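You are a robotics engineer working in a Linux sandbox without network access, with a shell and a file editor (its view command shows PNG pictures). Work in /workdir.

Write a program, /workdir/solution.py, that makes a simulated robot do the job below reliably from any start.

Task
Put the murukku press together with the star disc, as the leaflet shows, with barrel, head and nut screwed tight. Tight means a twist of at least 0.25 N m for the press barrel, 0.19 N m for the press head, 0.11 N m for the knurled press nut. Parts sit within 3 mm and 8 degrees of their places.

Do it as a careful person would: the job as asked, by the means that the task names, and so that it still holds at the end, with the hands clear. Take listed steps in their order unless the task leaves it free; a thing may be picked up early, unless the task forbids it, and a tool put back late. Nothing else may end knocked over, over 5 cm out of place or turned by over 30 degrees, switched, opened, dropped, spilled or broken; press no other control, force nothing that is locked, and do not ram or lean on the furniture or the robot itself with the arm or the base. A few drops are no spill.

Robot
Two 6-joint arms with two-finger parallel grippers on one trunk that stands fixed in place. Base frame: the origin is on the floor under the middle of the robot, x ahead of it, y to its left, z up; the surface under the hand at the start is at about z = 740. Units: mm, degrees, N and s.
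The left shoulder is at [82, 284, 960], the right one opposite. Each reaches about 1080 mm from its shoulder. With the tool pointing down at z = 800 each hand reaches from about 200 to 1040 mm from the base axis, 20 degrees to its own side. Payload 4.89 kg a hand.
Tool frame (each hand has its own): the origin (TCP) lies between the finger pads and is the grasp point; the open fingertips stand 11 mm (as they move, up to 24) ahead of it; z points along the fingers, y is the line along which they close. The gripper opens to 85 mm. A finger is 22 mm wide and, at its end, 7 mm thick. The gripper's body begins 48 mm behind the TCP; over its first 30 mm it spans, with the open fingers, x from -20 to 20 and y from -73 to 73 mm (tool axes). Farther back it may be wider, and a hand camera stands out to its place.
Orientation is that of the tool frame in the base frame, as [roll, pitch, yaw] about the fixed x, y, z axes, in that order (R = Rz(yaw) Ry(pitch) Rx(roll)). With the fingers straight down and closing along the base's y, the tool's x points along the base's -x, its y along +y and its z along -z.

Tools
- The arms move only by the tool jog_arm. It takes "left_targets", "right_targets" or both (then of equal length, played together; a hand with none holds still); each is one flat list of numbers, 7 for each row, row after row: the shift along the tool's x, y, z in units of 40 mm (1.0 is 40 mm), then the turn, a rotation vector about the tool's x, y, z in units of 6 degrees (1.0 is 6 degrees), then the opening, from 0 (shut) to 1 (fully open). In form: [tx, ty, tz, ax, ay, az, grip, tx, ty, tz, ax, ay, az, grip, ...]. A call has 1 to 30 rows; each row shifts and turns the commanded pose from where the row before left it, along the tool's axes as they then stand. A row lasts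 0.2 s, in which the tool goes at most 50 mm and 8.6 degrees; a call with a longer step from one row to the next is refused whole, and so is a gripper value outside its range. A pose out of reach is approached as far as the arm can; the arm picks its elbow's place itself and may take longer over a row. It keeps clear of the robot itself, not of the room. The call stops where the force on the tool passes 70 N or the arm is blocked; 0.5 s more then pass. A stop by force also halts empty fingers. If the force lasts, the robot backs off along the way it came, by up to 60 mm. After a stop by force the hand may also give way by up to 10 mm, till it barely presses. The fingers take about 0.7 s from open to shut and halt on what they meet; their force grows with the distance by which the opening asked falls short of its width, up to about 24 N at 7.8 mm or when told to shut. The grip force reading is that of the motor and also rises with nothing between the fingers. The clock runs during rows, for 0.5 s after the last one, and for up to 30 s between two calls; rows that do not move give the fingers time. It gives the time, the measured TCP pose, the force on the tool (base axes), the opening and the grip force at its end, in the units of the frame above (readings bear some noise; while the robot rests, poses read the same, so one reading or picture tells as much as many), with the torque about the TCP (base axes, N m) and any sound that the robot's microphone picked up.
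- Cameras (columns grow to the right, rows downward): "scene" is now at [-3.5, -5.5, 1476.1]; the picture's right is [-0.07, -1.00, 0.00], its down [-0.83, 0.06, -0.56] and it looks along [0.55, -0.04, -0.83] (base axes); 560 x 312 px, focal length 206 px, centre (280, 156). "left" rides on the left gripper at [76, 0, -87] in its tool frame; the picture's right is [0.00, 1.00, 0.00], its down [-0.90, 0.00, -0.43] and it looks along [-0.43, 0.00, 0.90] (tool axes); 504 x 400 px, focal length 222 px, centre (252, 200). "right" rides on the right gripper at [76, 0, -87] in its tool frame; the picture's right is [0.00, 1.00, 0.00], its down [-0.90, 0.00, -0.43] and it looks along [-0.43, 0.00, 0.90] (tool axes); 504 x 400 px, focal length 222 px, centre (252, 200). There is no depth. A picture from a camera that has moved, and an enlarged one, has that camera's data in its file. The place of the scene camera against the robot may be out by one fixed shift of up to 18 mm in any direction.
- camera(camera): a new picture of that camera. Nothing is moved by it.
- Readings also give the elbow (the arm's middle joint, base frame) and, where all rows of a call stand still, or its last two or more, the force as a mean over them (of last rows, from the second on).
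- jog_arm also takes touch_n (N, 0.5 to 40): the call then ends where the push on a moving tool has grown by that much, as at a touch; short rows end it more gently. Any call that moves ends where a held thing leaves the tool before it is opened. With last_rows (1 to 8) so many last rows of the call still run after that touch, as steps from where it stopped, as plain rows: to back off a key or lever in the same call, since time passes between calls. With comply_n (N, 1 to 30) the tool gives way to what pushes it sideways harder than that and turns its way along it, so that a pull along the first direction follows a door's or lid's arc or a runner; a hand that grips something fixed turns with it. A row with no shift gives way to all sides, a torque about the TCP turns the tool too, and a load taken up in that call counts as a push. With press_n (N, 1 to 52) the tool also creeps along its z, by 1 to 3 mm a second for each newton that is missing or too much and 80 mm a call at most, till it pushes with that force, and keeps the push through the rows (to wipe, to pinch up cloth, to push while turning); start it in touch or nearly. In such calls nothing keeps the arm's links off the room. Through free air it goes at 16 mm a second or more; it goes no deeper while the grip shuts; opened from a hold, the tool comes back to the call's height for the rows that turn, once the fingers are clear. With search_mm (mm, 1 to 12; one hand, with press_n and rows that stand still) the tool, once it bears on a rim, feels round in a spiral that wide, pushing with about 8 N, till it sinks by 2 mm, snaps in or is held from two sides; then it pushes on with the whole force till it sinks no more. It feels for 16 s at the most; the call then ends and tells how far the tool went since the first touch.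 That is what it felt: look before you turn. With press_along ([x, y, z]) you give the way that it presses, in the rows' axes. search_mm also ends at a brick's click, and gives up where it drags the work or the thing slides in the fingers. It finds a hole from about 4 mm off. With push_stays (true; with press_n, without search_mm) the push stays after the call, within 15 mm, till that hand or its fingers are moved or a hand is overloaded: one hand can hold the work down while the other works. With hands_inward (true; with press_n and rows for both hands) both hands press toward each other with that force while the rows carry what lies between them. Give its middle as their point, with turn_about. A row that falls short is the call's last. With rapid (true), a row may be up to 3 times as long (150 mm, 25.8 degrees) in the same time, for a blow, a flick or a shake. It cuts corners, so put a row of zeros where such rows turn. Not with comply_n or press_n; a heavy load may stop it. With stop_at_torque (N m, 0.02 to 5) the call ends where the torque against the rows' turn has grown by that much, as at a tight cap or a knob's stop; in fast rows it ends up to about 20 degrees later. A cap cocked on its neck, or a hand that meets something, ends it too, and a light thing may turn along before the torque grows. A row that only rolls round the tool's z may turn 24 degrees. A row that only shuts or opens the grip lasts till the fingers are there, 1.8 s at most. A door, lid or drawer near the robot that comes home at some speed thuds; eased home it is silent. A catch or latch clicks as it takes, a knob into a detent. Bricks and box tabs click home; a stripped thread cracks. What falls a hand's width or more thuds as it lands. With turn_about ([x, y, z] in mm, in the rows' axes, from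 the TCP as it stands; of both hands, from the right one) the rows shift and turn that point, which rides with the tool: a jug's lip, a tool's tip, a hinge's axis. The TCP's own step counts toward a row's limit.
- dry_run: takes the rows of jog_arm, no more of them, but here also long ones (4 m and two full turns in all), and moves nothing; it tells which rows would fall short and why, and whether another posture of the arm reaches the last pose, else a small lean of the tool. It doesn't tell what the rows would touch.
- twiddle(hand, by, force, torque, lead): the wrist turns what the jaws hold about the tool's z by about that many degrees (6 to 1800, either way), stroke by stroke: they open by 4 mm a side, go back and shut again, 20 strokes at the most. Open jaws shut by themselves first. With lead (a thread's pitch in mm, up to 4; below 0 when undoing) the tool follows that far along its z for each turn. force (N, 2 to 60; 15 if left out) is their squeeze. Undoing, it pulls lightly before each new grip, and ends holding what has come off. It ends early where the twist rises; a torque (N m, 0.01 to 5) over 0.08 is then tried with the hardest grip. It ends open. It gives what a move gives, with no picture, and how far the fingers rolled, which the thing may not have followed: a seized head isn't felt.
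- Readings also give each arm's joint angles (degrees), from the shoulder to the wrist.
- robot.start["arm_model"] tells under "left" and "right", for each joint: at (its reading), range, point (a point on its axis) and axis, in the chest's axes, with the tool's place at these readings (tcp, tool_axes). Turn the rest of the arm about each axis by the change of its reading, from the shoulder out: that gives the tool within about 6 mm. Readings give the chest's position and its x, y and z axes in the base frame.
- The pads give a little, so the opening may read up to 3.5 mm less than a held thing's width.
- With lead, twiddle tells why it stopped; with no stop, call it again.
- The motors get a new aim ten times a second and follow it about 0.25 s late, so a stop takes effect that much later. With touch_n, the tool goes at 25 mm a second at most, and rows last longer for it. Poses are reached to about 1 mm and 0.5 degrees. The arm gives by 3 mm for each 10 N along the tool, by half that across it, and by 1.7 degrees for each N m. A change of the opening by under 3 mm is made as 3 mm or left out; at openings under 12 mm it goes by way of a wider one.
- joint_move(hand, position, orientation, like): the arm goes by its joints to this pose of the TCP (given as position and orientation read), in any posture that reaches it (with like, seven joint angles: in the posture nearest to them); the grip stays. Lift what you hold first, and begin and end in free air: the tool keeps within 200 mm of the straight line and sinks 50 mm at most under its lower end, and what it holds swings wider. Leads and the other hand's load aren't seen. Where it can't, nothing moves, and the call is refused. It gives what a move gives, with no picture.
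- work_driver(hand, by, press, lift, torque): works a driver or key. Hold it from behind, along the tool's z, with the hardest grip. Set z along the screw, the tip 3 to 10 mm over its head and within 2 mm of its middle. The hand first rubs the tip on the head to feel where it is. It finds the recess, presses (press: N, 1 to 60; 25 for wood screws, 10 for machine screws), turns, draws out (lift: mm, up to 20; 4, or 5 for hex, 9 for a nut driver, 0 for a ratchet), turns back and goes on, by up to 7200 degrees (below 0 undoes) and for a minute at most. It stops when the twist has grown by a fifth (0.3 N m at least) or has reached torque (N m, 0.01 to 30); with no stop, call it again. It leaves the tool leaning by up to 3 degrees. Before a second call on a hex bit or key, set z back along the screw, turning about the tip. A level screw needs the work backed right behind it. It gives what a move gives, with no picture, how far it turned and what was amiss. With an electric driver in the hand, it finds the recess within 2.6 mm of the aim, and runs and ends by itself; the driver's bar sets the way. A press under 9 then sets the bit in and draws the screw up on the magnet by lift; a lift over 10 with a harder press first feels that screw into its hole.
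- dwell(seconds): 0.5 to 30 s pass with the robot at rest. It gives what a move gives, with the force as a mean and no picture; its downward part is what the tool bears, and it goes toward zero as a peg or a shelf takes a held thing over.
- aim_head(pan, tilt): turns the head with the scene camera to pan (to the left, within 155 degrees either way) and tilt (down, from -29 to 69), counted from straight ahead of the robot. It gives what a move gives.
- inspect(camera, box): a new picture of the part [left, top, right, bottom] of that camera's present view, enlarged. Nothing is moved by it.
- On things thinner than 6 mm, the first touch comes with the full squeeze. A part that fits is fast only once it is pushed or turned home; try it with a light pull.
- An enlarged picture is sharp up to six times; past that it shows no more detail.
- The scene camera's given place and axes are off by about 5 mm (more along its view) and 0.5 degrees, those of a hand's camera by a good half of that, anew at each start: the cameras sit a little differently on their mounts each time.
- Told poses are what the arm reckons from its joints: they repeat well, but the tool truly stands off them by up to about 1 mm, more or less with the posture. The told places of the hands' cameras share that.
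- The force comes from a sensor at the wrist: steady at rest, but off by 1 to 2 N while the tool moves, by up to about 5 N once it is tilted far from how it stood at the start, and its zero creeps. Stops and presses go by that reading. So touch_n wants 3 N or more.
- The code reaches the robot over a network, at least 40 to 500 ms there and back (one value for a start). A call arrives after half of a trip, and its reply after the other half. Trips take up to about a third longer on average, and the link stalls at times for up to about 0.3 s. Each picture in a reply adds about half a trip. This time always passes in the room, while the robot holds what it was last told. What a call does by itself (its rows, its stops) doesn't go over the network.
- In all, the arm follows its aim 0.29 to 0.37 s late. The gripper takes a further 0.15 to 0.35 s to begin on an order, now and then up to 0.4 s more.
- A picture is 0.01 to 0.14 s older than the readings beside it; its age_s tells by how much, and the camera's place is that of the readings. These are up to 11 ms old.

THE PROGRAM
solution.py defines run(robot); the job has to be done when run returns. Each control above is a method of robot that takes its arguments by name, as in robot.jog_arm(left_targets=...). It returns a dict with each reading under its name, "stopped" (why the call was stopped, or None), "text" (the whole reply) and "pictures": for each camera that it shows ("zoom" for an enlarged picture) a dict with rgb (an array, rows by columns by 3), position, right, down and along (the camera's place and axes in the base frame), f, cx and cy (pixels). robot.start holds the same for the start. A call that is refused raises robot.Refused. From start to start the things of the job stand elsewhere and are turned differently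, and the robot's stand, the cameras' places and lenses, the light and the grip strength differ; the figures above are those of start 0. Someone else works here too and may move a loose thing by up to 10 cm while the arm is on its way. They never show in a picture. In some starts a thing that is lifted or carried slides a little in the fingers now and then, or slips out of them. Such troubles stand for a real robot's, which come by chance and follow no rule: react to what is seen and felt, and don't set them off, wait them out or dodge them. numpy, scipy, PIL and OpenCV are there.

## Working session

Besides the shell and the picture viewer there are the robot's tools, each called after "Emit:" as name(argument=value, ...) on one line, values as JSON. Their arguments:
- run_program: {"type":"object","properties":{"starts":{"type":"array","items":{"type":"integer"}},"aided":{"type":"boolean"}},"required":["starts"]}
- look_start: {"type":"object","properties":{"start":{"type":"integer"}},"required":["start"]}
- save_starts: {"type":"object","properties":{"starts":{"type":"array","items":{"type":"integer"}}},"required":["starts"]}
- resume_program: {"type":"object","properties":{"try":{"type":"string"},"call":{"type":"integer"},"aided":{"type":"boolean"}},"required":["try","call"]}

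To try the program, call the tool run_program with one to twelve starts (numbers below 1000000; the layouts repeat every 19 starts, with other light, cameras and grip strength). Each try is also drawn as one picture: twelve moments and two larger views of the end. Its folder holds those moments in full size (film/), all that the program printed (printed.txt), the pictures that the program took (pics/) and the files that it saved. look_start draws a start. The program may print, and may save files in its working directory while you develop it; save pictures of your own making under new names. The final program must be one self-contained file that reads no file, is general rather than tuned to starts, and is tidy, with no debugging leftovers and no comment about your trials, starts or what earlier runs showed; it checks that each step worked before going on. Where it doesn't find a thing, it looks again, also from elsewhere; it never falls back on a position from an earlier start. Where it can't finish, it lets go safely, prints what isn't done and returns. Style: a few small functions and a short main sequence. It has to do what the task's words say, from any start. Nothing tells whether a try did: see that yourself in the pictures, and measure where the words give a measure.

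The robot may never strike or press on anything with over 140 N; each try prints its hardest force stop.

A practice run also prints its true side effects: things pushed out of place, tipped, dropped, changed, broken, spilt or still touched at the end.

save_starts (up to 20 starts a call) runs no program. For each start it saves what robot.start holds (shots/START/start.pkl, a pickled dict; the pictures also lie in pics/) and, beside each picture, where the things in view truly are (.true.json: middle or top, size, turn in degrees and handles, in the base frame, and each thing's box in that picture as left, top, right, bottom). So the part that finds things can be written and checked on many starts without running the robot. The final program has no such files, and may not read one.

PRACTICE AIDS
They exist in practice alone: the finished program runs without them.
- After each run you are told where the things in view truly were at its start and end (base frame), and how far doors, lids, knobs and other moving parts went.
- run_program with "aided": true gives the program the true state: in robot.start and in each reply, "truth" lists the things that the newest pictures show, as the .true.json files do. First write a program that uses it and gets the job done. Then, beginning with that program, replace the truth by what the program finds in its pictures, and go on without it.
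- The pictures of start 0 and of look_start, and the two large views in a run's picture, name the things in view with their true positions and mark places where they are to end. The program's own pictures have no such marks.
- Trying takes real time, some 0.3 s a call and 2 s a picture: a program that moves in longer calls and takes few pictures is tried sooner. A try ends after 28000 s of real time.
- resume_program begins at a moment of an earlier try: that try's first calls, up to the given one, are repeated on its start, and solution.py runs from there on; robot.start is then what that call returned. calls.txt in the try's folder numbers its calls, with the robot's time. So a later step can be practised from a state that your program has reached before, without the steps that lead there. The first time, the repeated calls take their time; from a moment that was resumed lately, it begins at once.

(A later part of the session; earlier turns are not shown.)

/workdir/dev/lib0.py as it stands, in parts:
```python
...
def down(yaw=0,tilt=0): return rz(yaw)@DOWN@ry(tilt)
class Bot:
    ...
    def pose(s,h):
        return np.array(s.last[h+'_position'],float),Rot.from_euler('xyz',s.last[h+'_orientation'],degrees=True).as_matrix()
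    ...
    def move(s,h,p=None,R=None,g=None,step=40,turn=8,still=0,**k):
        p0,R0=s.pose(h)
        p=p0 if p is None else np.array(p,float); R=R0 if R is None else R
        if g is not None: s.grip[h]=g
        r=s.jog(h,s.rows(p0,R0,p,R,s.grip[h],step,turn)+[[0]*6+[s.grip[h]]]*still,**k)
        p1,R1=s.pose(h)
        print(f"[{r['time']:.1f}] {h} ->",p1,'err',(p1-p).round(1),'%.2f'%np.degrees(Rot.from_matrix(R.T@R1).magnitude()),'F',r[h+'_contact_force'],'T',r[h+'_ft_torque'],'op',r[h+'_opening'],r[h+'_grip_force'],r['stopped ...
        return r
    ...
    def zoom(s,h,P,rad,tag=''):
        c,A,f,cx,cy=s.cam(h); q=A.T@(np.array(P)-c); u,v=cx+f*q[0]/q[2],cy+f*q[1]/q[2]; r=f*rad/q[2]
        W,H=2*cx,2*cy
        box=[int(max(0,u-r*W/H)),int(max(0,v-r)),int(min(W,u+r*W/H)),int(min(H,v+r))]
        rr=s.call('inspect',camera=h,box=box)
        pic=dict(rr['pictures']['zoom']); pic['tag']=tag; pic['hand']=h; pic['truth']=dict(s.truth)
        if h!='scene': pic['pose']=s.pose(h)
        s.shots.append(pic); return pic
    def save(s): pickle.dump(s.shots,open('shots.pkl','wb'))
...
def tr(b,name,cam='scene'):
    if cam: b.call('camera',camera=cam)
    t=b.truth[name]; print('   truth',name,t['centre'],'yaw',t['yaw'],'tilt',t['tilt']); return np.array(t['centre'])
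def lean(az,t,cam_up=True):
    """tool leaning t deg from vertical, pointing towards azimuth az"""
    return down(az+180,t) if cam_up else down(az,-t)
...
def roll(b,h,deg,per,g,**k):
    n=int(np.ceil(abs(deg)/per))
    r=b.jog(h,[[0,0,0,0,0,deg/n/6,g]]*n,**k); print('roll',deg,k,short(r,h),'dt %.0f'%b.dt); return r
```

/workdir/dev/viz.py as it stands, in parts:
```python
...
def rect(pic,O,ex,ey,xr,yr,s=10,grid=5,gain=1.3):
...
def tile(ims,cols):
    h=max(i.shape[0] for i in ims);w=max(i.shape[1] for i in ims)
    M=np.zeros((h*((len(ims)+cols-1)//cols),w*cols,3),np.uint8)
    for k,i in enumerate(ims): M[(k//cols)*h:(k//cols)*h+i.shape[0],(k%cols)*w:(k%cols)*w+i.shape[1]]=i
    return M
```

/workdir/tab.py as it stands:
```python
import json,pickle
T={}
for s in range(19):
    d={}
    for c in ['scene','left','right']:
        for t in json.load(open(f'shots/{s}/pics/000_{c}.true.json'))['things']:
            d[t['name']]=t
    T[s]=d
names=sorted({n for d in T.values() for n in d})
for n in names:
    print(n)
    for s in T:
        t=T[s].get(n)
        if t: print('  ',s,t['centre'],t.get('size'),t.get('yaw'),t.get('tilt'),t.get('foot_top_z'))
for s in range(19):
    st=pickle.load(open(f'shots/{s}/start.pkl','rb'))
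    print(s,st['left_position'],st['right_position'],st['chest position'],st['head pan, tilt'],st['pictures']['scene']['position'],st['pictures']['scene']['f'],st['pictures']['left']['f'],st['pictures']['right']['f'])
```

```bash
cd /workdir; python3 tab.py | head -220
```

```text
crank grip
   0 [309.0, -326.0, 754.0] [18.0, 17.0, 28.0] -150.0 0 [740.0, 768.0]
   1 [541.0, -384.0, 762.0] [18.0, 17.0, 28.0] -49.0 0 [748.0, 776.0]
   2 [529.0, -321.0, 762.0] [18.0, 17.0, 28.0] -76.0 0 [748.0, 776.0]
   3 [435.0, -480.0, 754.0] [18.0, 17.0, 28.0] 106.0 0 [740.0, 768.0]
   4 [599.0, -299.0, 762.0] [18.0, 17.0, 28.0] -172.0 0 [748.0, 776.0]
   5 [698.0, -296.0, 762.0] [18.0, 17.0, 28.0] 166.0 0 [748.0, 776.0]
   6 [287.0, -292.0, 762.0] [18.0, 17.0, 28.0] 13.0 0 [748.0, 776.0]
   7 [410.0, -283.0, 762.0] [18.0, 17.0, 28.0] 105.0 0 [748.0, 776.0]
   9 [595.0, -509.0, 754.0] [18.0, 17.0, 28.0] -82.0 0 [740.0, 768.0]
   10 [636.0, -339.0, 754.0] [18.0, 17.0, 28.0] -153.0 0 [740.0, 768.0]
   11 [506.0, -335.0, 762.0] [18.0, 17.0, 28.0] -106.0 0 [748.0, 776.0]
   12 [636.0, -318.0, 754.0] [18.0, 17.0, 28.0] -178.0 0 [740.0, 768.0]
   13 [649.0, -410.0, 762.0] [18.0, 17.0, 28.0] -148.0 0 [748.0, 776.0]
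   14 [763.0, -275.0, 762.0] [18.0, 17.0, 28.0] 89.0 0 [748.0, 776.0]
   15 [487.0, -322.0, 762.0] [18.0, 17.0, 28.0] 148.0 0 [748.0, 776.0]
   16 [326.0, -315.0, 762.0] [18.0, 17.0, 28.0] 149.0 0 [748.0, 776.0]
   17 [454.0, -427.0, 754.0] [18.0, 17.0, 28.0] 2.0 0 [740.0, 768.0]
   18 [565.0, -281.0, 762.0] [18.0, 17.0, 28.0] -127.0 0 [748.0, 776.0]
knurled press nut
   0 [595.0, -342.0, 757.0] [22.0, 22.0, 18.0] 47.0 0 [748.0, 766.0]
   1 [455.0, -377.0, 757.0] [22.0, 22.0, 18.0] 95.0 0 [748.0, 766.0]
   2 [625.0, -342.0, 757.0] [22.0, 22.0, 18.0] 163.0 0 [748.0, 766.0]
   3 [468.0, -353.0, 757.0] [22.0, 22.0, 18.0] -82.0 0 [748.0, 766.0]
   4 [327.0, -305.0, 757.0] [22.0, 22.0, 18.0] -71.0 0 [748.0, 766.0]
   5 [489.0, -333.0, 757.0] [22.0, 22.0, 18.0] 35.0 0 [748.0, 766.0]
   6 [497.0, -281.0, 757.0] [22.0, 22.0, 18.0] 83.0 0 [748.0, 766.0]
   7 [342.0, -279.0, 757.0] [22.0, 22.0, 18.0] -144.0 0 [748.0, 766.0]
   8 [490.0, -315.0, 757.0] [22.0, 22.0, 18.0] -71.0 0 [748.0, 766.0]
   9 [528.0, -526.0, 749.0] [22.0, 22.0, 18.0] 37.0 0 [740.0, 758.0]
   10 [399.0, -275.0, 757.0] [22.0, 22.0, 18.0] 97.0 0 [748.0, 766.0]
   11 [673.0, -378.0, 757.0] [22.0, 22.0, 18.0] 126.0 0 [748.0, 766.0]
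   12 [426.0, -321.0, 757.0] [22.0, 22.0, 18.0] 127.0 0 [748.0, 766.0]
   14 [502.0, -297.0, 749.0] [22.0, 22.0, 18.0] -111.0 0 [740.0, 758.0]
   15 [688.0, -282.0, 757.0] [22.0, 22.0, 18.0] 51.0 0 [748.0, 766.0]
   16 [553.0, -252.0, 757.0] [22.0, 22.0, 18.0] -3.0 0 [748.0, 766.0]
   17 [567.0, -297.0, 757.0] [22.0, 22.0, 18.0] 142.0 0 [748.0, 766.0]
   18 [524.0, -273.0, 757.0] [22.0, 22.0, 18.0] 141.0 0 [748.0, 766.0]
murukku press leaflet
   0 [789.0, 207.0, 873.0] [420.0, 193.0, 265.0] -95.0 0 [740.0, 1005.0]
   1 [751.0, 145.0, 873.0] [420.0, 193.0, 265.0] -86.0 0 [740.0, 1005.0]
   2 [968.0, 188.0, 873.0] [420.0, 193.0, 265.0] -90.0 0 [740.0, 1005.0]
   3 [731.0, 146.0, 873.0] [420.0, 193.0, 265.0] -98.0 0 [740.0, 1005.0]
   4 [758.0, 232.0, 873.0] [420.0, 193.0, 265.0] -93.0 0 [740.0, 1005.0]
   5 [854.0, 223.0, 873.0] [420.0, 193.0, 265.0] -86.0 0 [740.0, 1005.0]
   6 [745.0, 170.0, 873.0] [420.0, 193.0, 265.0] -87.0 0 [740.0, 1005.0]
   7 [754.0, 163.0, 873.0] [420.0, 193.0, 265.0] -91.0 0 [740.0, 1005.0]
   8 [762.0, 199.0, 873.0] [420.0, 193.0, 265.0] -93.0 0 [740.0, 1005.0]
   9 [771.0, 41.0, 873.0] [420.0, 193.0, 265.0] -95.0 0 [740.0, 1005.0]
   10 [782.0, 201.0, 873.0] [420.0, 193.0, 265.0] -90.0 0 [740.0, 1005.0]
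   11 [827.0, 218.0, 873.0] [420.0, 193.0, 265.0] -93.0 0 [740.0, 1005.0]
   12 [783.0, 205.0, 873.0] [420.0, 193.0, 265.0] -92.0 0 [740.0, 1005.0]
   13 [834.0, 129.0, 873.0] [420.0, 193.0, 265.0] -86.0 0 [740.0, 1005.0]
   14 [1001.0, 195.0, 873.0] [420.0, 193.0, 265.0] -82.0 0 [740.0, 1005.0]
   16 [747.0, 214.0, 873.0] [420.0, 193.0, 265.0] -90.0 0 [740.0, 1005.0]
   17 [841.0, 197.0, 873.0] [420.0, 193.0, 265.0] -89.0 0 [740.0, 1005.0]
   18 [756.0, 207.0, 873.0] [420.0, 193.0, 265.0] -91.0 0 [740.0, 1005.0]
press barrel
   0 [604.0, 335.0, 772.0] [48.0, 48.0, 90.0] -165.0 90 [748.0, 796.0]
   1 [500.0, 207.0, 772.0] [48.0, 48.0, 90.0] -111.0 90 [743.0, 800.0]
   2 [769.0, 300.0, 772.0] [48.0, 48.0, 90.0] -34.0 90 [748.0, 796.0]
   3 [522.0, 244.0, 772.0] [48.0, 48.0, 90.0] 136.0 90 [739.0, 805.0]
   4 [547.0, 311.0, 772.0] [48.0, 48.0, 90.0] 42.0 90 [748.0, 796.0]
   5 [641.0, 296.0, 772.0] [48.0, 48.0, 90.0] -77.0 90 [748.0, 796.0]
   6 [541.0, 261.0, 772.0] [48.0, 48.0, 90.0] -95.0 90 [748.0, 796.0]
   7 [563.0, 208.0, 772.0] [48.0, 48.0, 90.0] -108.0 90 [738.0, 805.0]
   8 [576.0, 335.0, 772.0] [48.0, 48.0, 90.0] 129.0 90 [743.0, 800.0]
   9 [495.0, 112.0, 772.0] [48.0, 48.0, 90.0] 130.0 90 [748.0, 796.0]
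   10 [600.0, 260.0, 772.0] [48.0, 48.0, 90.0] -166.0 90 [748.0, 796.0]
   11 [616.0, 346.0, 772.0] [48.0, 48.0, 90.0] -42.0 90 [748.0, 796.0]
   12 [543.0, 253.0, 772.0] [48.0, 48.0, 90.0] -70.0 90 [748.0, 796.0]
   13 [669.0, 172.0, 772.0] [48.0, 48.0, 90.0] 174.0 90 [743.0, 801.0]
   14 [801.0, 329.0, 772.0] [48.0, 48.0, 90.0] 151.0 90 [748.0, 796.0]
   15 [702.0, 236.0, 772.0] [48.0, 48.0, 90.0] -87.0 90 [748.0, 796.0]
   16 [574.0, 282.0, 772.0] [48.0, 48.0, 90.0] 84.0 89 [743.0, 800.0]
   17 [601.0, 250.0, 772.0] [48.0, 48.0, 90.0] 40.0 90 [748.0, 796.0]
   18 [452.0, 293.0, 772.0] [48.0, 48.0, 90.0] -24.0 90 [748.0, 796.0]
press crank
   0 [353.0, -382.0, 759.0] [70.0, 22.0, 38.0] 23.0 0 [740.0, 778.0]
   1 [367.0, -385.0, 767.0] [70.0, 22.0, 38.0] -43.0 0 [748.0, 786.0]
   2 [712.0, -311.0, 767.0] [70.0, 22.0, 38.0] 124.0 0 [748.0, 786.0]
   3 [373.0, -492.0, 759.0] [70.0, 22.0, 38.0] 26.0 0 [740.0, 778.0]
   4 [402.0, -248.0, 767.0] [70.0, 22.0, 38.0] 60.0 0 [748.0, 786.0]
   5 [568.0, -276.0, 767.0] [70.0, 22.0, 38.0] -38.0 0 [748.0, 786.0]
   6 [499.0, -443.0, 759.0] [70.0, 22.0, 38.0] 110.0 0 [740.0, 778.0]
   7 [483.0, -454.0, 759.0] [70.0, 22.0, 38.0] 16.0 0 [740.0, 778.0]
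   8 [371.0, -410.0, 759.0] [70.0, 22.0, 38.0] -74.0 0 [740.0, 778.0]
   9 [265.0, -374.0, 764.0] [70.0, 22.0, 38.0] -125.0 11 [739.0, 789.0]
   10 [513.0, -333.0, 767.0] [70.0, 22.0, 38.0] -84.0 0 [748.0, 786.0]
   11 [468.0, -228.0, 766.0] [70.0, 22.0, 38.0] -124.0 13 [739.0, 792.0]
   12 [328.0, -341.0, 767.0] [70.0, 22.0, 38.0] 173.0 0 [748.0, 786.0]
   13 [533.0, -350.0, 767.0] [70.0, 22.0, 38.0] -120.0 0 [748.0, 786.0]
   14 [661.0, -266.0, 767.0] [70.0, 22.0, 38.0] 116.0 0 [748.0, 786.0]
   15 [594.0, -311.0, 767.0] [70.0, 22.0, 38.0] -23.0 0 [748.0, 786.0]
   16 [492.0, -379.0, 764.0] [70.0, 22.0, 38.0] 69.0 10 [740.0, 789.0]
   17 [366.0, -432.0, 759.0] [70.0, 22.0, 38.0] 5.0 0 [740.0, 778.0]
   18 [433.0, -314.0, 767.0] [70.0, 22.0, 38.0] -39.0 0 [748.0, 786.0]
press crank board
   0 [484.0, -299.0, 744.0] [130.0, 300.0, 8.0] -93.0 0 [740.0, 748.0]
   1 [412.0, -368.0, 744.0] [130.0, 300.0, 8.0] -109.0 0 [740.0, 748.0]
   2 [673.0, -319.0, 744.0] [130.0, 300.0, 8.0] -106.0 0 [740.0, 748.0]
   3 [409.0, -369.0, 744.0] [130.0, 300.0, 8.0] -95.0 0 [740.0, 748.0]
   4 [459.0, -294.0, 744.0] [130.0, 300.0, 8.0] -80.0 0 [740.0, 748.0]
   5 [574.0, -288.0, 744.0] [130.0, 300.0, 8.0] -98.0 0 [740.0, 748.0]
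   6 [435.0, -284.0, 744.0] [130.0, 300.0, 8.0] -75.0 0 [740.0, 748.0]
   7 [446.0, -325.0, 744.0] [130.0, 300.0, 8.0] -93.0 0 [740.0, 748.0]
   8 [463.0, -321.0, 744.0] [130.0, 300.0, 8.0] -108.0 0 [740.0, 748.0]
   9 [433.0, -392.0, 744.0] [130.0, 300.0, 8.0] -85.0 0 [740.0, 748.0]
   10 [457.0, -293.0, 744.0] [130.0, 300.0, 8.0] -70.0 0 [740.0, 748.0]
   11 [532.0, -307.0, 744.0] [130.0, 300.0, 8.0] -95.0 0 [740.0, 748.0]
   12 [468.0, -291.0, 744.0] [130.0, 300.0, 8.0] -91.0 0 [740.0, 748.0]
   13 [510.0, -364.0, 744.0] [130.0, 300.0, 8.0] -92.0 0 [740.0, 748.0]
   14 [702.0, -247.0, 744.0] [130.0, 300.0, 8.0] -105.0 0 [740.0, 748.0]
   15 [597.0, -323.0, 744.0] [130.0, 300.0, 8.0] -101.0 0 [740.0, 748.0]
   16 [430.0, -289.0, 744.0] [130.0, 300.0, 8.0] -98.0 0 [740.0, 748.0]
   17 [519.0, -282.0, 744.0] [130.0, 300.0, 8.0] -94.0 0 [740.0, 748.0]
   18 [454.0, -329.0, 744.0] [130.0, 300.0, 8.0] -93.0 0 [740.0, 748.0]
press disc board
   0 [480.0, 285.0, 748.0] [280.0, 300.0, 17.0] -90.0 0 [740.0, 757.0]
   1 [384.0, 236.0, 748.0] [280.0, 300.0, 17.0] -92.0 0 [740.0, 757.0]
   2 [675.0, 291.0, 748.0] [280.0, 300.0, 17.0] -91.0 0 [740.0, 757.0]
   3 [430.0, 185.0, 748.0] [280.0, 300.0, 17.0] -90.0 0 [740.0, 757.0]
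   4 [459.0, 295.0, 748.0] [280.0, 300.0, 17.0] -85.0 0 [740.0, 757.0]
   5 [562.0, 290.0, 748.0] [280.0, 300.0, 17.0] -88.0 0 [740.0, 757.0]
   6 [443.0, 236.0, 748.0] [280.0, 300.0, 17.0] -88.0 0 [740.0, 757.0]
   7 [430.0, 235.0, 748.0] [280.0, 300.0, 17.0] -90.0 0 [740.0, 757.0]
   8 [446.0, 286.0, 748.0] [280.0, 300.0, 17.0] -87.0 0 [740.0, 757.0]
   9 [412.0, 136.0, 748.0] [280.0, 300.0, 17.0] -94.0 0 [740.0, 757.0]
   10 [480.0, 285.0, 748.0] [280.0, 300.0, 17.0] -90.0 0 [740.0, 757.0]
   11 [518.0, 287.0, 748.0] [280.0, 300.0, 17.0] -88.0 0 [740.0, 757.0]
   12 [470.0, 248.0, 748.0] [280.0, 300.0, 17.0] -86.0 0 [740.0, 757.0]
   13 [530.0, 185.0, 748.0] [280.0, 300.0, 17.0] -90.0 0 [740.0, 757.0]
   14 [680.0, 285.0, 748.0] [280.0, 300.0, 17.0] -90.0 0 [740.0, 757.0]
   15 [623.0, 239.0, 748.0] [280.0, 300.0, 17.0] -89.0 0 [740.0, 757.0]
   16 [430.0, 285.0, 748.0] [280.0, 300.0, 17.0] -90.0 0 [740.0, 757.0]
   17 [530.0, 235.0, 748.0] [280.0, 300.0, 17.0] -90.0 0 [740.0, 757.0]
   18 [430.0, 285.0, 748.0] [280.0, 300.0, 17.0] -90.0 0 [740.0, 757.0]
press head
   0 [485.0, 361.0, 765.0] [57.0, 57.0, 90.0] -136.0 109 [723.0, 807.0]
   1 [375.0, 292.0, 765.0] [57.0, 57.0, 90.0] 113.0 109 [720.0, 810.0]
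   2 [687.0, 341.0, 765.0] [57.0, 57.0, 90.0] -41.0 109 [723.0, 807.0]
   3 [243.0, 66.0, 761.0] [57.0, 57.0, 90.0] 99.0 103 [719.0, 803.0]
   4 [463.0, 364.0, 765.0] [57.0, 57.0, 90.0] 59.0 109 [723.0, 807.0]
   5 [674.0, 373.0, 765.0] [57.0, 57.0, 90.0] -65.0 109 [723.0, 807.0]
   6 [441.0, 251.0, 765.0] [57.0, 57.0, 90.0] -110.0 109 [723.0, 807.0]
   7 [476.0, 340.0, 765.0] [57.0, 57.0, 90.0] 93.0 109 [714.0, 816.0]
   8 [469.0, 364.0, 765.0] [57.0, 57.0, 90.0] 116.0 109 [717.0, 814.0]
   9 [411.0, 220.0, 765.0] [57.0, 57.0, 90.0] 161.0 109 [723.0, 807.0]
   10 [504.0, 347.0, 765.0] [57.0, 57.0, 90.0] -36.0 109 [723.0, 807.0]
   11 [520.0, 310.0, 765.0] [57.0, 57.0, 90.0] 97.0 109 [723.0, 807.0]
   12 [464.0, 333.0, 793.0] [57.0, 57.0, 90.0] 94.0 0 [748.0, 838.0]
   13 [351.0, 154.0, 761.0] [57.0, 57.0, 90.0] -176.0 115 [712.0, 811.0]
   14 [661.0, 339.0, 765.0] [57.0, 57.0, 90.0] 104.0 109 [723.0, 807.0]
   15 [682.0, 318.0, 765.0] [57.0, 57.0, 90.0] -54.0 109 [723.0, 807.0]
   16 [516.0, 361.0, 765.0] [57.0, 57.0, 90.0] 24.0 109 [718.0, 813.0]
   17 [588.0, 349.0, 765.0] [57.0, 57.0, 90.0] 24.0 109 [723.0, 807.0]
   18 [496.0, 371.0, 765.0] [57.0, 57.0, 90.0] -71.0 109 [723.0, 807.0]
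press piston
   0 [522.0, 185.0, 763.0] [41.0, 41.0, 30.0] -77.0 0 [748.0, 778.0]
   1 [507.0, 131.0, 763.0] [41.0, 41.0, 30.0] 26.0 0 [748.0, 778.0]
   2 [832.0, 175.0, 761.0] [41.0, 41.0, 30.0] 91.0 20 [739.0, 782.0]
   3 [428.0, 32.0, 760.0] [41.0, 41.0, 30.0] 134.0 16 [737.0, 782.0]
   4 [443.0, 198.0, 763.0] [41.0, 41.0, 30.0] -169.0 0 [748.0, 778.0]
   5 [620.0, 226.0, 763.0] [41.0, 41.0, 30.0] 92.0 0 [748.0, 778.0]
   6 [519.0, 162.0, 763.0] [41.0, 41.0, 30.0] -67.0 0 [748.0, 778.0]
   7 [452.0, 82.0, 760.0] [41.0, 41.0, 30.0] 3.0 17 [739.0, 780.0]
   8 [517.0, 190.0, 763.0] [41.0, 41.0, 30.0] 0.0 0 [748.0, 778.0]
   9 [555.0, 273.0, 761.0] [41.0, 41.0, 30.0] 131.0 24 [736.0, 787.0]
   10 [604.0, 185.0, 763.0] [41.0, 41.0, 30.0] 110.0 0 [748.0, 778.0]
   11 [631.0, 142.0, 761.0] [41.0, 41.0, 30.0] -135.0 22 [736.0, 786.0]
   12 [621.0, 124.0, 763.0] [41.0, 41.0, 30.0] -17.0 0 [748.0, 778.0]
   13 [660.0, 292.0, 763.0] [41.0, 41.0, 30.0] -9.0 0 [748.0, 778.0]
   14 [731.0, 159.0, 763.0] [41.0, 41.0, 30.0] 123.0 0 [748.0, 778.0]
   15 [682.0, 131.0, 763.0] [41.0, 41.0, 30.0] 161.0 0 [748.0, 778.0]
   16 [457.0, 139.0, 762.0] [41.0, 41.0, 30.0] 167.0 25 [738.0, 785.0]
   17 [678.0, 166.0, 763.0] [41.0, 41.0, 30.0] 142.0 0 [748.0, 778.0]
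   18 [459.0, 135.0, 760.0] [41.0, 41.0, 30.0] 74.0 19 [738.0, 783.0]
press ring
   0 [532.0, -63.0, 749.0] [57.0, 57.0, 18.0] -107.0 0 [740.0, 758.0]
   1 [389.0, 6.0, 749.0] [57.0, 57.0, 18.0] -58.0 0 [740.0, 758.0]
   2 [678.0, 42.0, 749.0] [57.0, 57.0, 18.0] -92.0 0 [740.0, 758.0]
   3 [479.0, -92.0, 749.0] [57.0, 57.0, 18.0] 150.0 0 [740.0, 758.0]
   4 [507.0, 4.0, 749.0] [57.0, 57.0, 18.0] -122.0 0 [740.0, 758.0]
   5 [566.0, -28.0, 749.0] [57.0, 57.0, 18.0] -78.0 0 [740.0, 758.0]
   6 [463.0, -30.0, 749.0] [57.0, 57.0, 18.0] -88.0 0 [740.0, 758.0]
   7 [485.0, -46.0, 749.0] [57.0, 57.0, 18.0] 12.0 0 [740.0, 758.0]
   8 [514.0, -28.0, 749.0] [57.0, 57.0, 18.0] -117.0 0 [740.0, 758.0]
   9 [397.0, -209.0, 749.0] [57.0, 57.0, 18.0] -29.0 0 [740.0, 758.0]
   10 [517.0, -47.0, 749.0] [57.0, 57.0, 18.0] 132.0 0 [740.0, 758.0]
   11 [586.0, -10.0, 749.0] [57.0, 57.0, 18.0] 24.0 0 [740.0, 758.0]
   12 [453.0, -60.0, 749.0] [57.0, 57.0, 18.0] 29.0 0 [740.0, 758.0]
   13 [604.0, -110.0, 749.0] [57.0, 57.0, 18.0] -99.0 0 [740.0, 758.0]
   14 [628.0, -52.0, 749.0] [57.0, 57.0, 18.0] 51.0 0 [740.0, 758.0]
   15 [658.0, -21.0, 749.0] [57.0, 57.0, 18.0] 148.0 0 [740.0, 758.0]
   16 [418.0, 50.0, 749.0] [57.0, 57.0, 18.0] -80.0 0 [740.0, 758.0]
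   17 [580.0, -106.0, 749.0] [57.0, 57.0, 18.0] 43.0 0 [740.0, 758.0]
   18 [418.0, -41.0, 749.0] [57.0, 57.0, 18.0] 106.0 0 [740.0, 758.0]
press washer
   0 [485.0, 235.0, 757.0] [18.0, 17.0, 2.0] 90.0 0 [756.0, 758.0]
   2 [679.0, 241.0, 757.0] [18.0, 17.0, 2.0] 89.0 0 [756.0, 758.0]
   3 [435.0, 135.0, 757.0] [18.0, 17.0, 2.0] 90.0 0 [756.0, 758.0]
   4 [468.0, 245.0, 757.0] [18.0, 17.0, 2.0] 95.0 0 [756.0, 758.0]
   5 [569.0, 240.0, 757.0] [18.0, 17.0, 2.0] 92.0 0 [756.0, 758.0]
   6 [450.0, 186.0, 757.0] [18.0, 17.0, 2.0] 92.0 0 [756.0, 758.0]
   8 [454.0, 236.0, 757.0] [18.0, 17.0, 2.0] 93.0 0 [756.0, 758.0]
   10 [485.0, 235.0, 757.0] [18.0, 17.0, 2.0] 90.0 0 [756.0, 758.0]
   11 [524.0, 237.0, 757.0] [18.0, 17.0, 2.0] 92.0 0 [756.0, 758.0]
   13 [535.0, 135.0, 757.0] [18.0, 17.0, 2.0] 90.0 0 [756.0, 758.0]
   14 [685.0, 235.0, 757.0] [18.0, 17.0, 2.0] 90.0 0 [756.0, 758.0]
   15 [629.0, 189.0, 757.0] [18.0, 17.0, 2.0] 91.0 0 [756.0, 758.0]
   17 [535.0, 185.0, 757.0] [18.0, 17.0, 2.0] 90.0 0 [756.0, 758.0]
   18 [435.0, 235.0, 757.0] [18.0, 17.0, 2.0] 90.0 0 [756.0, 758.0]
ribbon disc
   0 [395.0, 375.0, 758.0] [47.0, 47.0, 2.0] 90.0 0 [757.0, 759.0]
   2 [593.0, 383.0, 758.0] [47.0, 47.0, 2.0] 89.0 0 [757.0, 759.0]
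   3 [345.0, 275.0, 758.0] [47.0, 47.0, 2.0] 90.0 0 [757.0, 759.0]
   4 [367.0, 377.0, 758.0] [47.0, 47.0, 2.0] 95.0 0 [757.0, 759.0]
   5 [474.0, 377.0, 758.0] [47.0, 47.0, 2.0] 92.0 0 [757.0, 759.0]
   6 [355.0, 322.0, 758.0] [47.0, 47.0, 2.0] 92.0 0 [757.0, 759.0]
   7 [345.0, 325.0, 758.0] [47.0, 47.0, 2.0] 90.0 0 [757.0, 759.0]
```

```bash
cd /workdir; cat dev/e7.py; tail -5 runs/017_start0/calls.txt; cat > dev/e8.py <<'EOF'
def run(robot):
    b=Bot(robot); h='left'; H='right'
    C=tr(b,'press head'); G=tr(b,'press barrel',None)
    b.move(h,b.pose(h)[0]+[0,30,100]); 
    b.move(h,[C[0],C[1],980],down(150),g=.5); print(b.last['left_joint angles'])
    b.zoom(h,C,60)
    b.move(h,[C[0],C[1],940]); b.move(h,[C[0],C[1],917],step=10)
    b.move(h,g=0,still=1); b.zoom(H,C,70)
    for i in range(4):
        r=roll(b,h,300,12,0,press_n=6,stop_at_torque=.09); tr(b,'press head'); tr(b,'press barrel',None); tr(b,'press ring',None); print(b.last['left_joint angles'])
        if r['stopped']: break
        p=b.pose(h)[0]
        b.move(h,g=.4); roll(b,h,-300,24,.4); b.move(h,[C[0],C[1],p[2]]); b.move(h,g=0,still=1)
    b.zoom(H,C,70)
    b.save()
EOF
cat dev/lib0.py dev/e8.py > solution.py
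```

```text
def run(robot):
    b=Bot(robot)
    b.move('right',[480,-200,950],down())
    b.move('left',[480,200,1000],down())
    b.move('left',[480,120,960],lean(-90,65,False))
    for yaw,g in ((0,1),(90,1),(90,.56),(90,.23),(-90,.56)):
        b.move('right',[480,-200,950],down(yaw),g=g,still=3)
        b.zoom('left',[480,-200,1050],150)
    b.save()
151 272.6 s inspect
152 274.4 s jog_arm
153 274.6 s camera
154 275.8 s jog_arm
155 275.9 s inspect
```

Emit:
resume_program(try="017_start0", call=155, aided=true)

```text
start 0: the program ran to its end; ended at 345 s after 33 calls; force stops 0; side effects: press head is still touched; picture: runs/018_start0/film.png
truly, at the start (base frame, mm): press ring middle [532.0, -63.0, 749.0], turned -107.0 degrees; star disc middle [395.0, 285.0, 758.0], turned 90.0 degrees; press piston middle [522.0, 185.0, 763.0], turned -77.0 degrees; press crank middle [353.0, -382.0, 759.0], turned 23.0 degrees; press washer middle [485.0, 235.0, 757.0], turned 90.0 degrees; crank grip middle [309.0, -326.0, 754.0], turned -150.0 degrees; press barrel middle [604.0, 335.0, 772.0], turned -165.0 degrees; press head middle [485.0, 361.0, 765.0], turned -136.0 degrees; knurled press nut middle [595.0, -342.0, 757.0], turned 47.0 degrees; towel middle [748.0, -164.0, 763.0], its own corners [[807.0, -182.0, 741.0], [778.0, -259.0, 741.0], [778.0, -248.0, 750.0], [782.0, -48.0, 741.0]], 23% lying open; murukku press leaflet middle [789.0, 207.0, 873.0], turned -95.0 degrees; press disc board middle [480.0, 285.0, 748.0], turned -90.0 degrees; ribbon disc middle [395.0, 375.0, 758.0], turned 90.0 degrees; press crank board middle [484.0, -299.0, 744.0], turned -93.0 degrees; sieve disc middle [395.0, 195.0, 758.0], turned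 90.0 degrees
truly, at the end (base frame, mm): press ring middle [532.0, -63.0, 749.0], turned 23.0 degrees; press crank middle [353.0, -382.0, 759.0], turned 23.0 degrees; press washer middle [485.0, 235.0, 757.0], turned 90.0 degrees; crank grip middle [309.0, -326.0, 754.0], turned -150.0 degrees; press barrel middle [531.0, -63.0, 791.0], turned 177.0 degrees; press head middle [531.0, -63.0, 871.0], turned -85.0 degrees; press crank board middle [484.0, -299.0, 744.0], turned -93.0 degrees; towel middle [748.0, -164.0, 763.0], its own corners [[807.0, -182.0, 741.0], [778.0, -259.0, 741.0], [778.0, -248.0, 750.0], [782.0, -48.0, 741.0]], 23% lying open; sieve disc middle [395.0, 195.0, 758.0], turned 90.0 degrees; murukku press leaflet middle [789.0, 207.0, 873.0], turned -95.0 degrees; press disc board middle [480.0, 285.0, 748.0], turned -90.0 degrees
, 0.2, 0.05] 21.2 23.8 None  dt 16
   truth press head [530.0, -63.0, 874.0] yaw 153.0 tilt 0
   truth press barrel [530.0, -63.0, 791.0] yaw -137.0 tilt 0
   truth press ring [530.0, -63.0, 749.0] yaw 69.0 tilt 0
[34.4, 29.4, 0.0, 86.7, 116.2, 90.2, -175.4]
[306.0] left -> [530.2 -63.1 915.9] err [0.  0.  0.1] 0.00 F [0.9, 0.5, 0.1] T [-0.07, 0.13, 0.01] op 34.4 0.1 None dt 2.8
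roll -300 {} 309.4 [530.5, -62.1, 912.4] [179.9, 0.0, -90.0] [0.7, -0.8, -0.5] [0.1, 0.08, 0.0] 34.4 0.1 None  dt 2
[310.4] left -> [529.4 -62.2 915.4] err [-0.6 -0.2 -0.4] 0.22 F [0.8, -0.4, -1.5] T [0.05, 0.1, 0.0] op 34.4 0.0 None dt 0.7
[311.9] left -> [529.5 -62.3 915.5] err [ 0.1 -0.1  0.1] 0.10 F [2.1, -0.7, -0.7] T [0.07, 0.22, 0.01] op 21.2 24.2 None dt 2.1
roll 300 {'press_n': 6, 'stop_at_torque': 0.09} 319.7 [530.3, -62.4, 913.8] [180.0, -0.1, -29.6] [3.0, -0.7, 4.4] [0.01, 0.18, 0.04] 21.2 23.5 None  dt 17
   truth press head [531.0, -63.0, 872.0] yaw -146.0 tilt 0
   truth press barrel [531.0, -63.0, 791.0] yaw -157.0 tilt 0
   truth press ring [531.0, -63.0, 749.0] yaw 49.0 tilt 0
[34.3, 29.4, 0.0, 87.0, 116.6, 90.0, -175.3]
[321.7] left -> [530.3 -62.5 913.8] err [ 0.  -0.1  0. ] 0.10 F [1.2, 0.1, -0.6] T [-0.03, 0.17, 0.0] op 33.7 0.1 None dt 2.9
roll -300 {} 325.0 [530.3, -61.8, 911.0] [179.8, 0.2, -90.0] [0.5, -0.2, -0.7] [0.04, 0.06, 0.0] 33.7 0.0 None  dt 2
[326.0] left -> [528.9 -62.8 914.2] err [-1.1 -0.8  0.4] 0.20 F [0.3, -0.5, -0.8] T [0.07, 0.04, -0.02] op 33.7 0.1 None dt 0.7
[327.8] left -> [529.3 -62.6 914.4] err [0.4 0.2 0.2] 0.10 F [1.5, -0.6, 0.1] T [0.07, 0.11, -0.01] op 21.2 23.7 None dt 2.2
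roll 300 {'press_n': 6, 'stop_at_torque': 0.09} 336.3 [529.5, -62.8, 912.7] [-179.8, -0.1, -29.7] [3.8, -0.4, 4.7] [0.07, 0.31, 0.01] 21.2 24.2 None  dt 18
   truth press head [530.0, -63.0, 871.0] yaw -85.0 tilt 1
   truth press barrel [531.0, -63.0, 791.0] yaw 177.0 tilt 1
   truth press ring [532.0, -63.0, 749.0] yaw 23.0 tilt 1
[34.4, 29.5, 0.0, 87.1, 116.7, 90.3, -175.2]
[338.3] left -> [529.7 -62.8 912.7] err [0.2 0.  0. ] 0.00 F [2.1, -0.8, -0.1] T [0.11, 0.28, -0.01] op 33.7 0.1 None dt 2.6
roll -300 {} 341.7 [529.8, -61.8, 910.2] [180.0, 0.0, -89.9] [0.0, 0.1, -0.4] [-0.02, 0.0, -0.01] 33.7 0.1 None  dt 2
[342.6] left -> [529.9 -62.1 913.2] err [-0.1 -0.1  0.5] 0.30 F [0.8, -1.1, -0.9] T [0.14, 0.1, 0.0] op 33.7 0.1 None dt 0.7
[344.4] left -> [530.5 -62.3 915.9] err [ 0.6 -0.2  2.7] 0.20 F [3.2, 0.3, 4.6] T [0.0, 0.15, -0.01] op 10.1 23.4 None dt 2.6
```

```bash
cd /workdir; head -20 runs/018_start0/printed.txt; ls runs/018_start0/pics | tail; cat > /tmp/v.py <<'EOF'
import sys; sys.path.insert(0,'/workdir/dev')
from viz import *
S=pickle.load(open('/workdir/runs/018_start0/shots.pkl','rb'))
ims=[]
for pic in S[1:]:
    C=np.array(pic['truth']['press head']['centre'])
    d=C-pic['position']; d[2]=0; d/=np.linalg.norm(d); ex=np.cross(d,[0,0,1])
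    ims.append(rect(pic,C-[0,0,45],ex,[0,0,-1],(-40,40),(-110,20),s=6,grid=10))
cv2.imwrite('/tmp/a.png',tile(ims,2))
EOF
python3 /tmp/v.py
```

```text
   truth press head [530.0, -62.0, 875.0] yaw 92.0 tilt 0
   truth press barrel [530.0, -62.0, 791.0] yaw -125.0 tilt 0
[277.6] left -> [536.4  37.8 973.1] err [ 0.6 -0.4  0.7] 0.10 F [1.5, -1.0, -1.7] T [-0.17, 0.14, -0.29] op 84.8 0.0 None dt 1.2
[282.4] left -> [529.  -62.2 979.3] err [-1.  -0.2 -0.7] 0.22 F [1.8, -0.3, 0.1] T [0.04, 0.25, -0.01] op 42.8 0.2 None dt 3.3
[34.4, 26.1, 0.0, 81.8, 107.7, 90.2, -175.6]
[283.6] left -> [530.9 -62.6 939.8] err [ 0.9 -0.6 -0.2] 0.00 F [-0.1, -0.9, 0.4] T [0.11, -0.02, 0.0] op 42.8 0.0 None dt 0.8
[285.0] left -> [529.6 -61.6 917.2] err [-0.4  0.4  0.2] 0.00 F [0.5, -0.9, -0.3] T [0.12, 0.07, 0.01] op 42.8 0.1 None dt 1.0
[286.7] left -> [529.6 -61.5 917.3] err [0.  0.1 0.1] 0.22 F [1.1, -0.1, -0.3] T [0.06, 0.12, 0.0] op 21.2 23.5 None dt 2.5
roll 300 {'press_n': 6, 'stop_at_torque': 0.09} 287.9 [529.6, -61.5, 917.4] [-179.9, 0.1, -29.8] [0.9, 0.0, -0.4] [0.07, 0.11, 0.0] 21.2 23.9 None  dt 2
   truth press head [530.0, -62.0, 875.0] yaw 92.0 tilt 0
   truth press barrel [530.0, -62.0, 791.0] yaw -125.0 tilt 0
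   truth press ring [530.0, -62.0, 749.0] yaw 81.0 tilt 0
[34.3, 29.2, 0.0, 86.7, 115.8, 90.1, -175.5]
[290.4] left -> [528.6 -63.7 917.4] err [-1.  -2.2  0. ] 0.00 F [0.2, -0.9, -0.2] T [0.13, 0.03, -0.01] op 33.7 0.0 None dt 2.5
roll -300 {} 293.7 [528.6, -62.7, 917.1] [179.9, -0.1, -90.1] [1.0, 0.0, -0.1] [0.0, 0.13, 0.0] 33.7 0.0 None  dt 3
[294.7] left -> [530.7 -61.8 917.3] err [ 0.7  0.2 -0.1] 0.20 F [0.3, -0.2, -0.6] T [0.02, 0.04, 0.0] op 33.7 0.0 None dt 0.7
[296.3] left -> [530.6 -61.8 917.3] err [-0.1  0.   0. ] 0.10 F [-0.1, -0.2, -0.5] T [0.03, -0.01, 0.0] op 21.2 23.6 None dt 2.2
roll 300 {'press_n': 6, 'stop_at_torque': 0.09} 304.0 [530.2, -63.1, 915.8] [-179.8, -0.1, -29.8] [0.0, 1.4, 7.5] [-0.14, 0.2, 0.05] 21.2 23.8 None  dt 16
   truth press head [530.0, -63.0, 874.0] yaw 153.0 tilt 0
   truth press barrel [530.0, -63.0, 791.0] yaw -137.0 tilt 0
204_scene.json
204_scene.png
211_scene.json
211_scene.png
217_scene.json
217_scene.png
223_scene.json
223_scene.png
228_zoom.json
228_zoom.png
```

View /tmp/a.png

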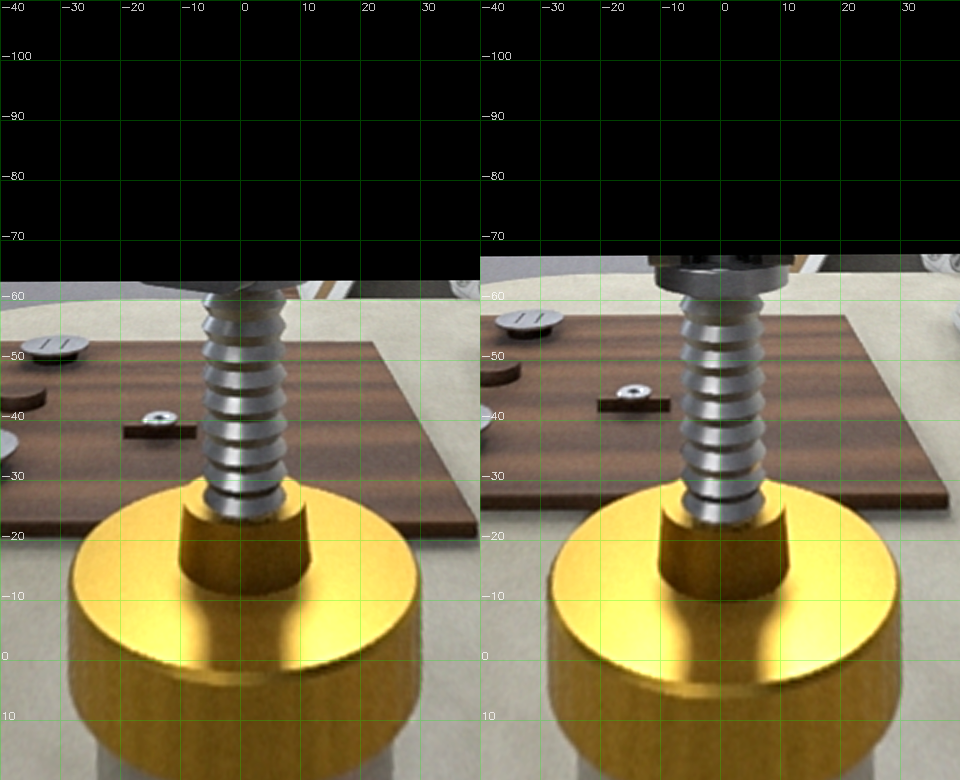

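```bash
cd /workdir; tail -2 runs/018_start0/calls.txt; cat > dev/e9.py <<'EOF'
def run(robot):
    b=Bot(robot); h='left'; H='right'
    C=tr(b,'press head'); G=tr(b,'press barrel',None)
    b.move(h,g=.4); b.move(h,[C[0],C[1],906]); b.move(h,g=0,still=1)
    for i in range(3):
        r=roll(b,h,300,12,0,press_n=6,stop_at_torque=.09); tr(b,'press head'); tr(b,'press barrel',None); tr(b,'press ring',None); print(b.last['left_joint angles'])
        if r['stopped'] or b.truth['press head']['centre'][2]<869.5: break
        p=b.pose(h)[0]
        b.move(h,g=.4); roll(b,h,-300,24,.4); b.move(h,[C[0],C[1],p[2]]); b.move(h,g=0,still=1)
    p=b.pose(h)[0]
    b.move(h,g=.4); b.move(h,p+[0,0,3]); b.move(h,p+[0,0,0],down(-10),turn=8)
    C=tr(b,'press head')
    R=lean(90,62,True); z=R[:,2]
    P=np.array([C[0],C[1],790])-z*4
    b.move(H,P-z*60,R); b.move(H,P,R,step=10); b.move(H,g=0,still=1); tr(b,'press head')
    b.move(h,[C[0],C[1],p[2]]); b.move(h,g=0,still=1)
    for i in range(8):
        r=roll(b,h,12,3,0); print('   R',r['right_ft_torque']); tr(b,'press head'); tr(b,'press barrel',None)
    b.save()
EOF
cat dev/lib0.py dev/e9.py > solution.py
```

```text
187 344.4 s jog_arm
188 344.6 s inspect
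```

Emit:
resume_program(try="018_start0", call=188, aided=true)

```text
start 0: the program ran to its end; ended at 388 s after 32 calls; force stops 0; side effects: press barrel is still touched; press head is still touched; picture: runs/019_start0/film.png
truly, at the start (base frame, mm): press ring middle [532.0, -63.0, 749.0], turned -107.0 degrees; star disc middle [395.0, 285.0, 758.0], turned 90.0 degrees; press piston middle [522.0, 185.0, 763.0], turned -77.0 degrees; press crank middle [353.0, -382.0, 759.0], turned 23.0 degrees; press washer middle [485.0, 235.0, 757.0], turned 90.0 degrees; crank grip middle [309.0, -326.0, 754.0], turned -150.0 degrees; press barrel middle [604.0, 335.0, 772.0], turned -165.0 degrees; press head middle [485.0, 361.0, 765.0], turned -136.0 degrees; knurled press nut middle [595.0, -342.0, 757.0], turned 47.0 degrees; towel middle [748.0, -164.0, 763.0], its own corners [[807.0, -182.0, 741.0], [778.0, -259.0, 741.0], [778.0, -248.0, 750.0], [782.0, -48.0, 741.0]], 23% lying open; murukku press leaflet middle [789.0, 207.0, 873.0], turned -95.0 degrees; press disc board middle [480.0, 285.0, 748.0], turned -90.0 degrees; ribbon disc middle [395.0, 375.0, 758.0], turned 90.0 degrees; press crank board middle [484.0, -299.0, 744.0], turned -93.0 degrees; sieve disc middle [395.0, 195.0, 758.0], turned 90.0 degrees
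truly, at the end (base frame, mm): press ring middle [529.0, -63.0, 749.0], turned 7.0 degrees; press crank middle [353.0, -382.0, 759.0], turned 23.0 degrees; press washer middle [485.0, 235.0, 757.0], turned 90.0 degrees; crank grip middle [309.0, -326.0, 754.0], turned -150.0 degrees; press barrel middle [529.0, -63.0, 791.0], turned 161.0 degrees; press head middle [529.0, -63.0, 869.0], turned 33.0 degrees; knurled press nut middle [595.0, -342.0, 757.0], turned 47.0 degrees; press crank board middle [484.0, -299.0, 744.0], turned -93.0 degrees; towel middle [748.0, -164.0, 763.0], its own corners [[807.0, -182.0, 741.0], [778.0, -259.0, 741.0], [778.0, -248.0, 750.0], [782.0, -48.0, 741.0]], 23% lying open; sieve disc middle [395.0, 195.0, 758.0], turned 90.0 degrees; press disc board middle [480.0, 285.0, 748.0], turned -90.0 degrees; murukku press leaflet middle [789.0, 207.0, 873.0], turned -95.0 degrees
[ 0.1 -0.2  0.1] 0.00 F [-0.6, -2.1, 3.0] T [-0.18, -0.17, -0.1] op 47.5 23.8 None dt 2.5
   truth press head [529.0, -63.0, 869.0] yaw 39.0 tilt 0
[371.4] left -> [529.6 -63.2 901.8] err [ 0.6 -0.2  0.4] 0.00 F [0.0, 0.0, 0.0] T [0.01, -0.01, 0.0] op 33.7 0.1 None dt 1.7
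[373.3] left -> [529.5 -63.3 901.8] err [-0.1 -0.1  0. ] 0.10 F [0.2, -0.4, 0.1] T [-0.05, 0.04, 0.0] op 21.6 24.2 None dt 3.4
roll 12 {} 374.9 [529.5, -62.9, 901.8] [179.9, 0.1, 158.1] [0.1, -2.5, 0.4] [-0.01, 0.04, 0.17] 21.6 23.6 None  dt 3
   R [-0.14, -0.06, -0.29]
   truth press head [529.0, -63.0, 870.0] yaw 33.0 tilt 0
   truth press barrel [529.0, -63.0, 791.0] yaw 161.0 tilt 0
roll 12 {} 376.7 [529.4, -63.5, 901.7] [179.9, 0.1, 146.3] [0.9, -1.0, -0.4] [-0.02, 0.13, 0.18] 21.6 23.6 None  dt 3
   R [-0.04, -0.1, -0.31]
   truth press head [529.0, -63.0, 869.0] yaw 33.0 tilt 0
   truth press barrel [529.0, -63.0, 791.0] yaw 161.0 tilt 0
roll 12 {} 378.5 [529.1, -63.3, 901.7] [-180.0, 0.2, 134.6] [0.6, -1.2, 0.3] [0.03, 0.13, 0.18] 21.6 23.7 None  dt 3
   R [-0.02, -0.09, -0.32]
   truth press head [529.0, -63.0, 869.0] yaw 33.0 tilt 0
   truth press barrel [529.0, -63.0, 791.0] yaw 161.0 tilt 0
roll 12 {} 380.2 [528.4, -63.1, 901.6] [179.8, -0.1, 122.5] [0.3, -1.2, 0.0] [0.12, 0.09, 0.18] 21.6 23.3 None  dt 3
   R [-0.05, -0.08, -0.28]
   truth press head [529.0, -63.0, 869.0] yaw 33.0 tilt 0
   truth press barrel [529.0, -63.0, 791.0] yaw 161.0 tilt 0
roll 12 {} 382.0 [528.6, -63.3, 901.5] [179.9, -0.1, 110.6] [0.1, -0.6, -0.1] [0.09, 0.07, 0.18] 21.6 24.1 None  dt 3
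   R [-0.03, -0.09, -0.29]
   truth press head [529.0, -63.0, 869.0] yaw 33.0 tilt 0
   truth press barrel [529.0, -63.0, 791.0] yaw 161.0 tilt 0
roll 12 {} 383.8 [528.5, -63.3, 901.5] [179.9, -0.1, 98.1] [0.8, -0.6, -0.1] [0.07, 0.16, 0.16] 21.6 24.0 None  dt 4
   R [-0.17, -0.17, -0.3]
   truth press head [529.0, -63.0, 869.0] yaw 33.0 tilt 0
   truth press barrel [529.0, -63.0, 791.0] yaw 161.0 tilt 0
roll 12 {} 385.7 [528.6, -63.3, 901.4] [179.9, -0.1, 86.4] [-0.5, -0.5, 0.3] [0.06, -0.1, 0.18] 21.6 24.2 None  dt 4
   R [0.04, -0.01, -0.33]
   truth press head [529.0, -63.0, 869.0] yaw 33.0 tilt 0
   truth press barrel [529.0, -63.0, 791.0] yaw 161.0 tilt 0
roll 12 {} 387.5 [528.7, -63.2, 901.4] [179.9, -0.1, 74.3] [0.0, 0.1, -0.3] [0.0, -0.02, 0.18] 21.6 23.9 None  dt 4
   R [0.05, 0.03, -0.37]
   truth press head [529.0, -63.0, 869.0] yaw 33.0 tilt 0
   truth press barrel [529.0, -63.0, 791.0] yaw 161.0 tilt 0
```

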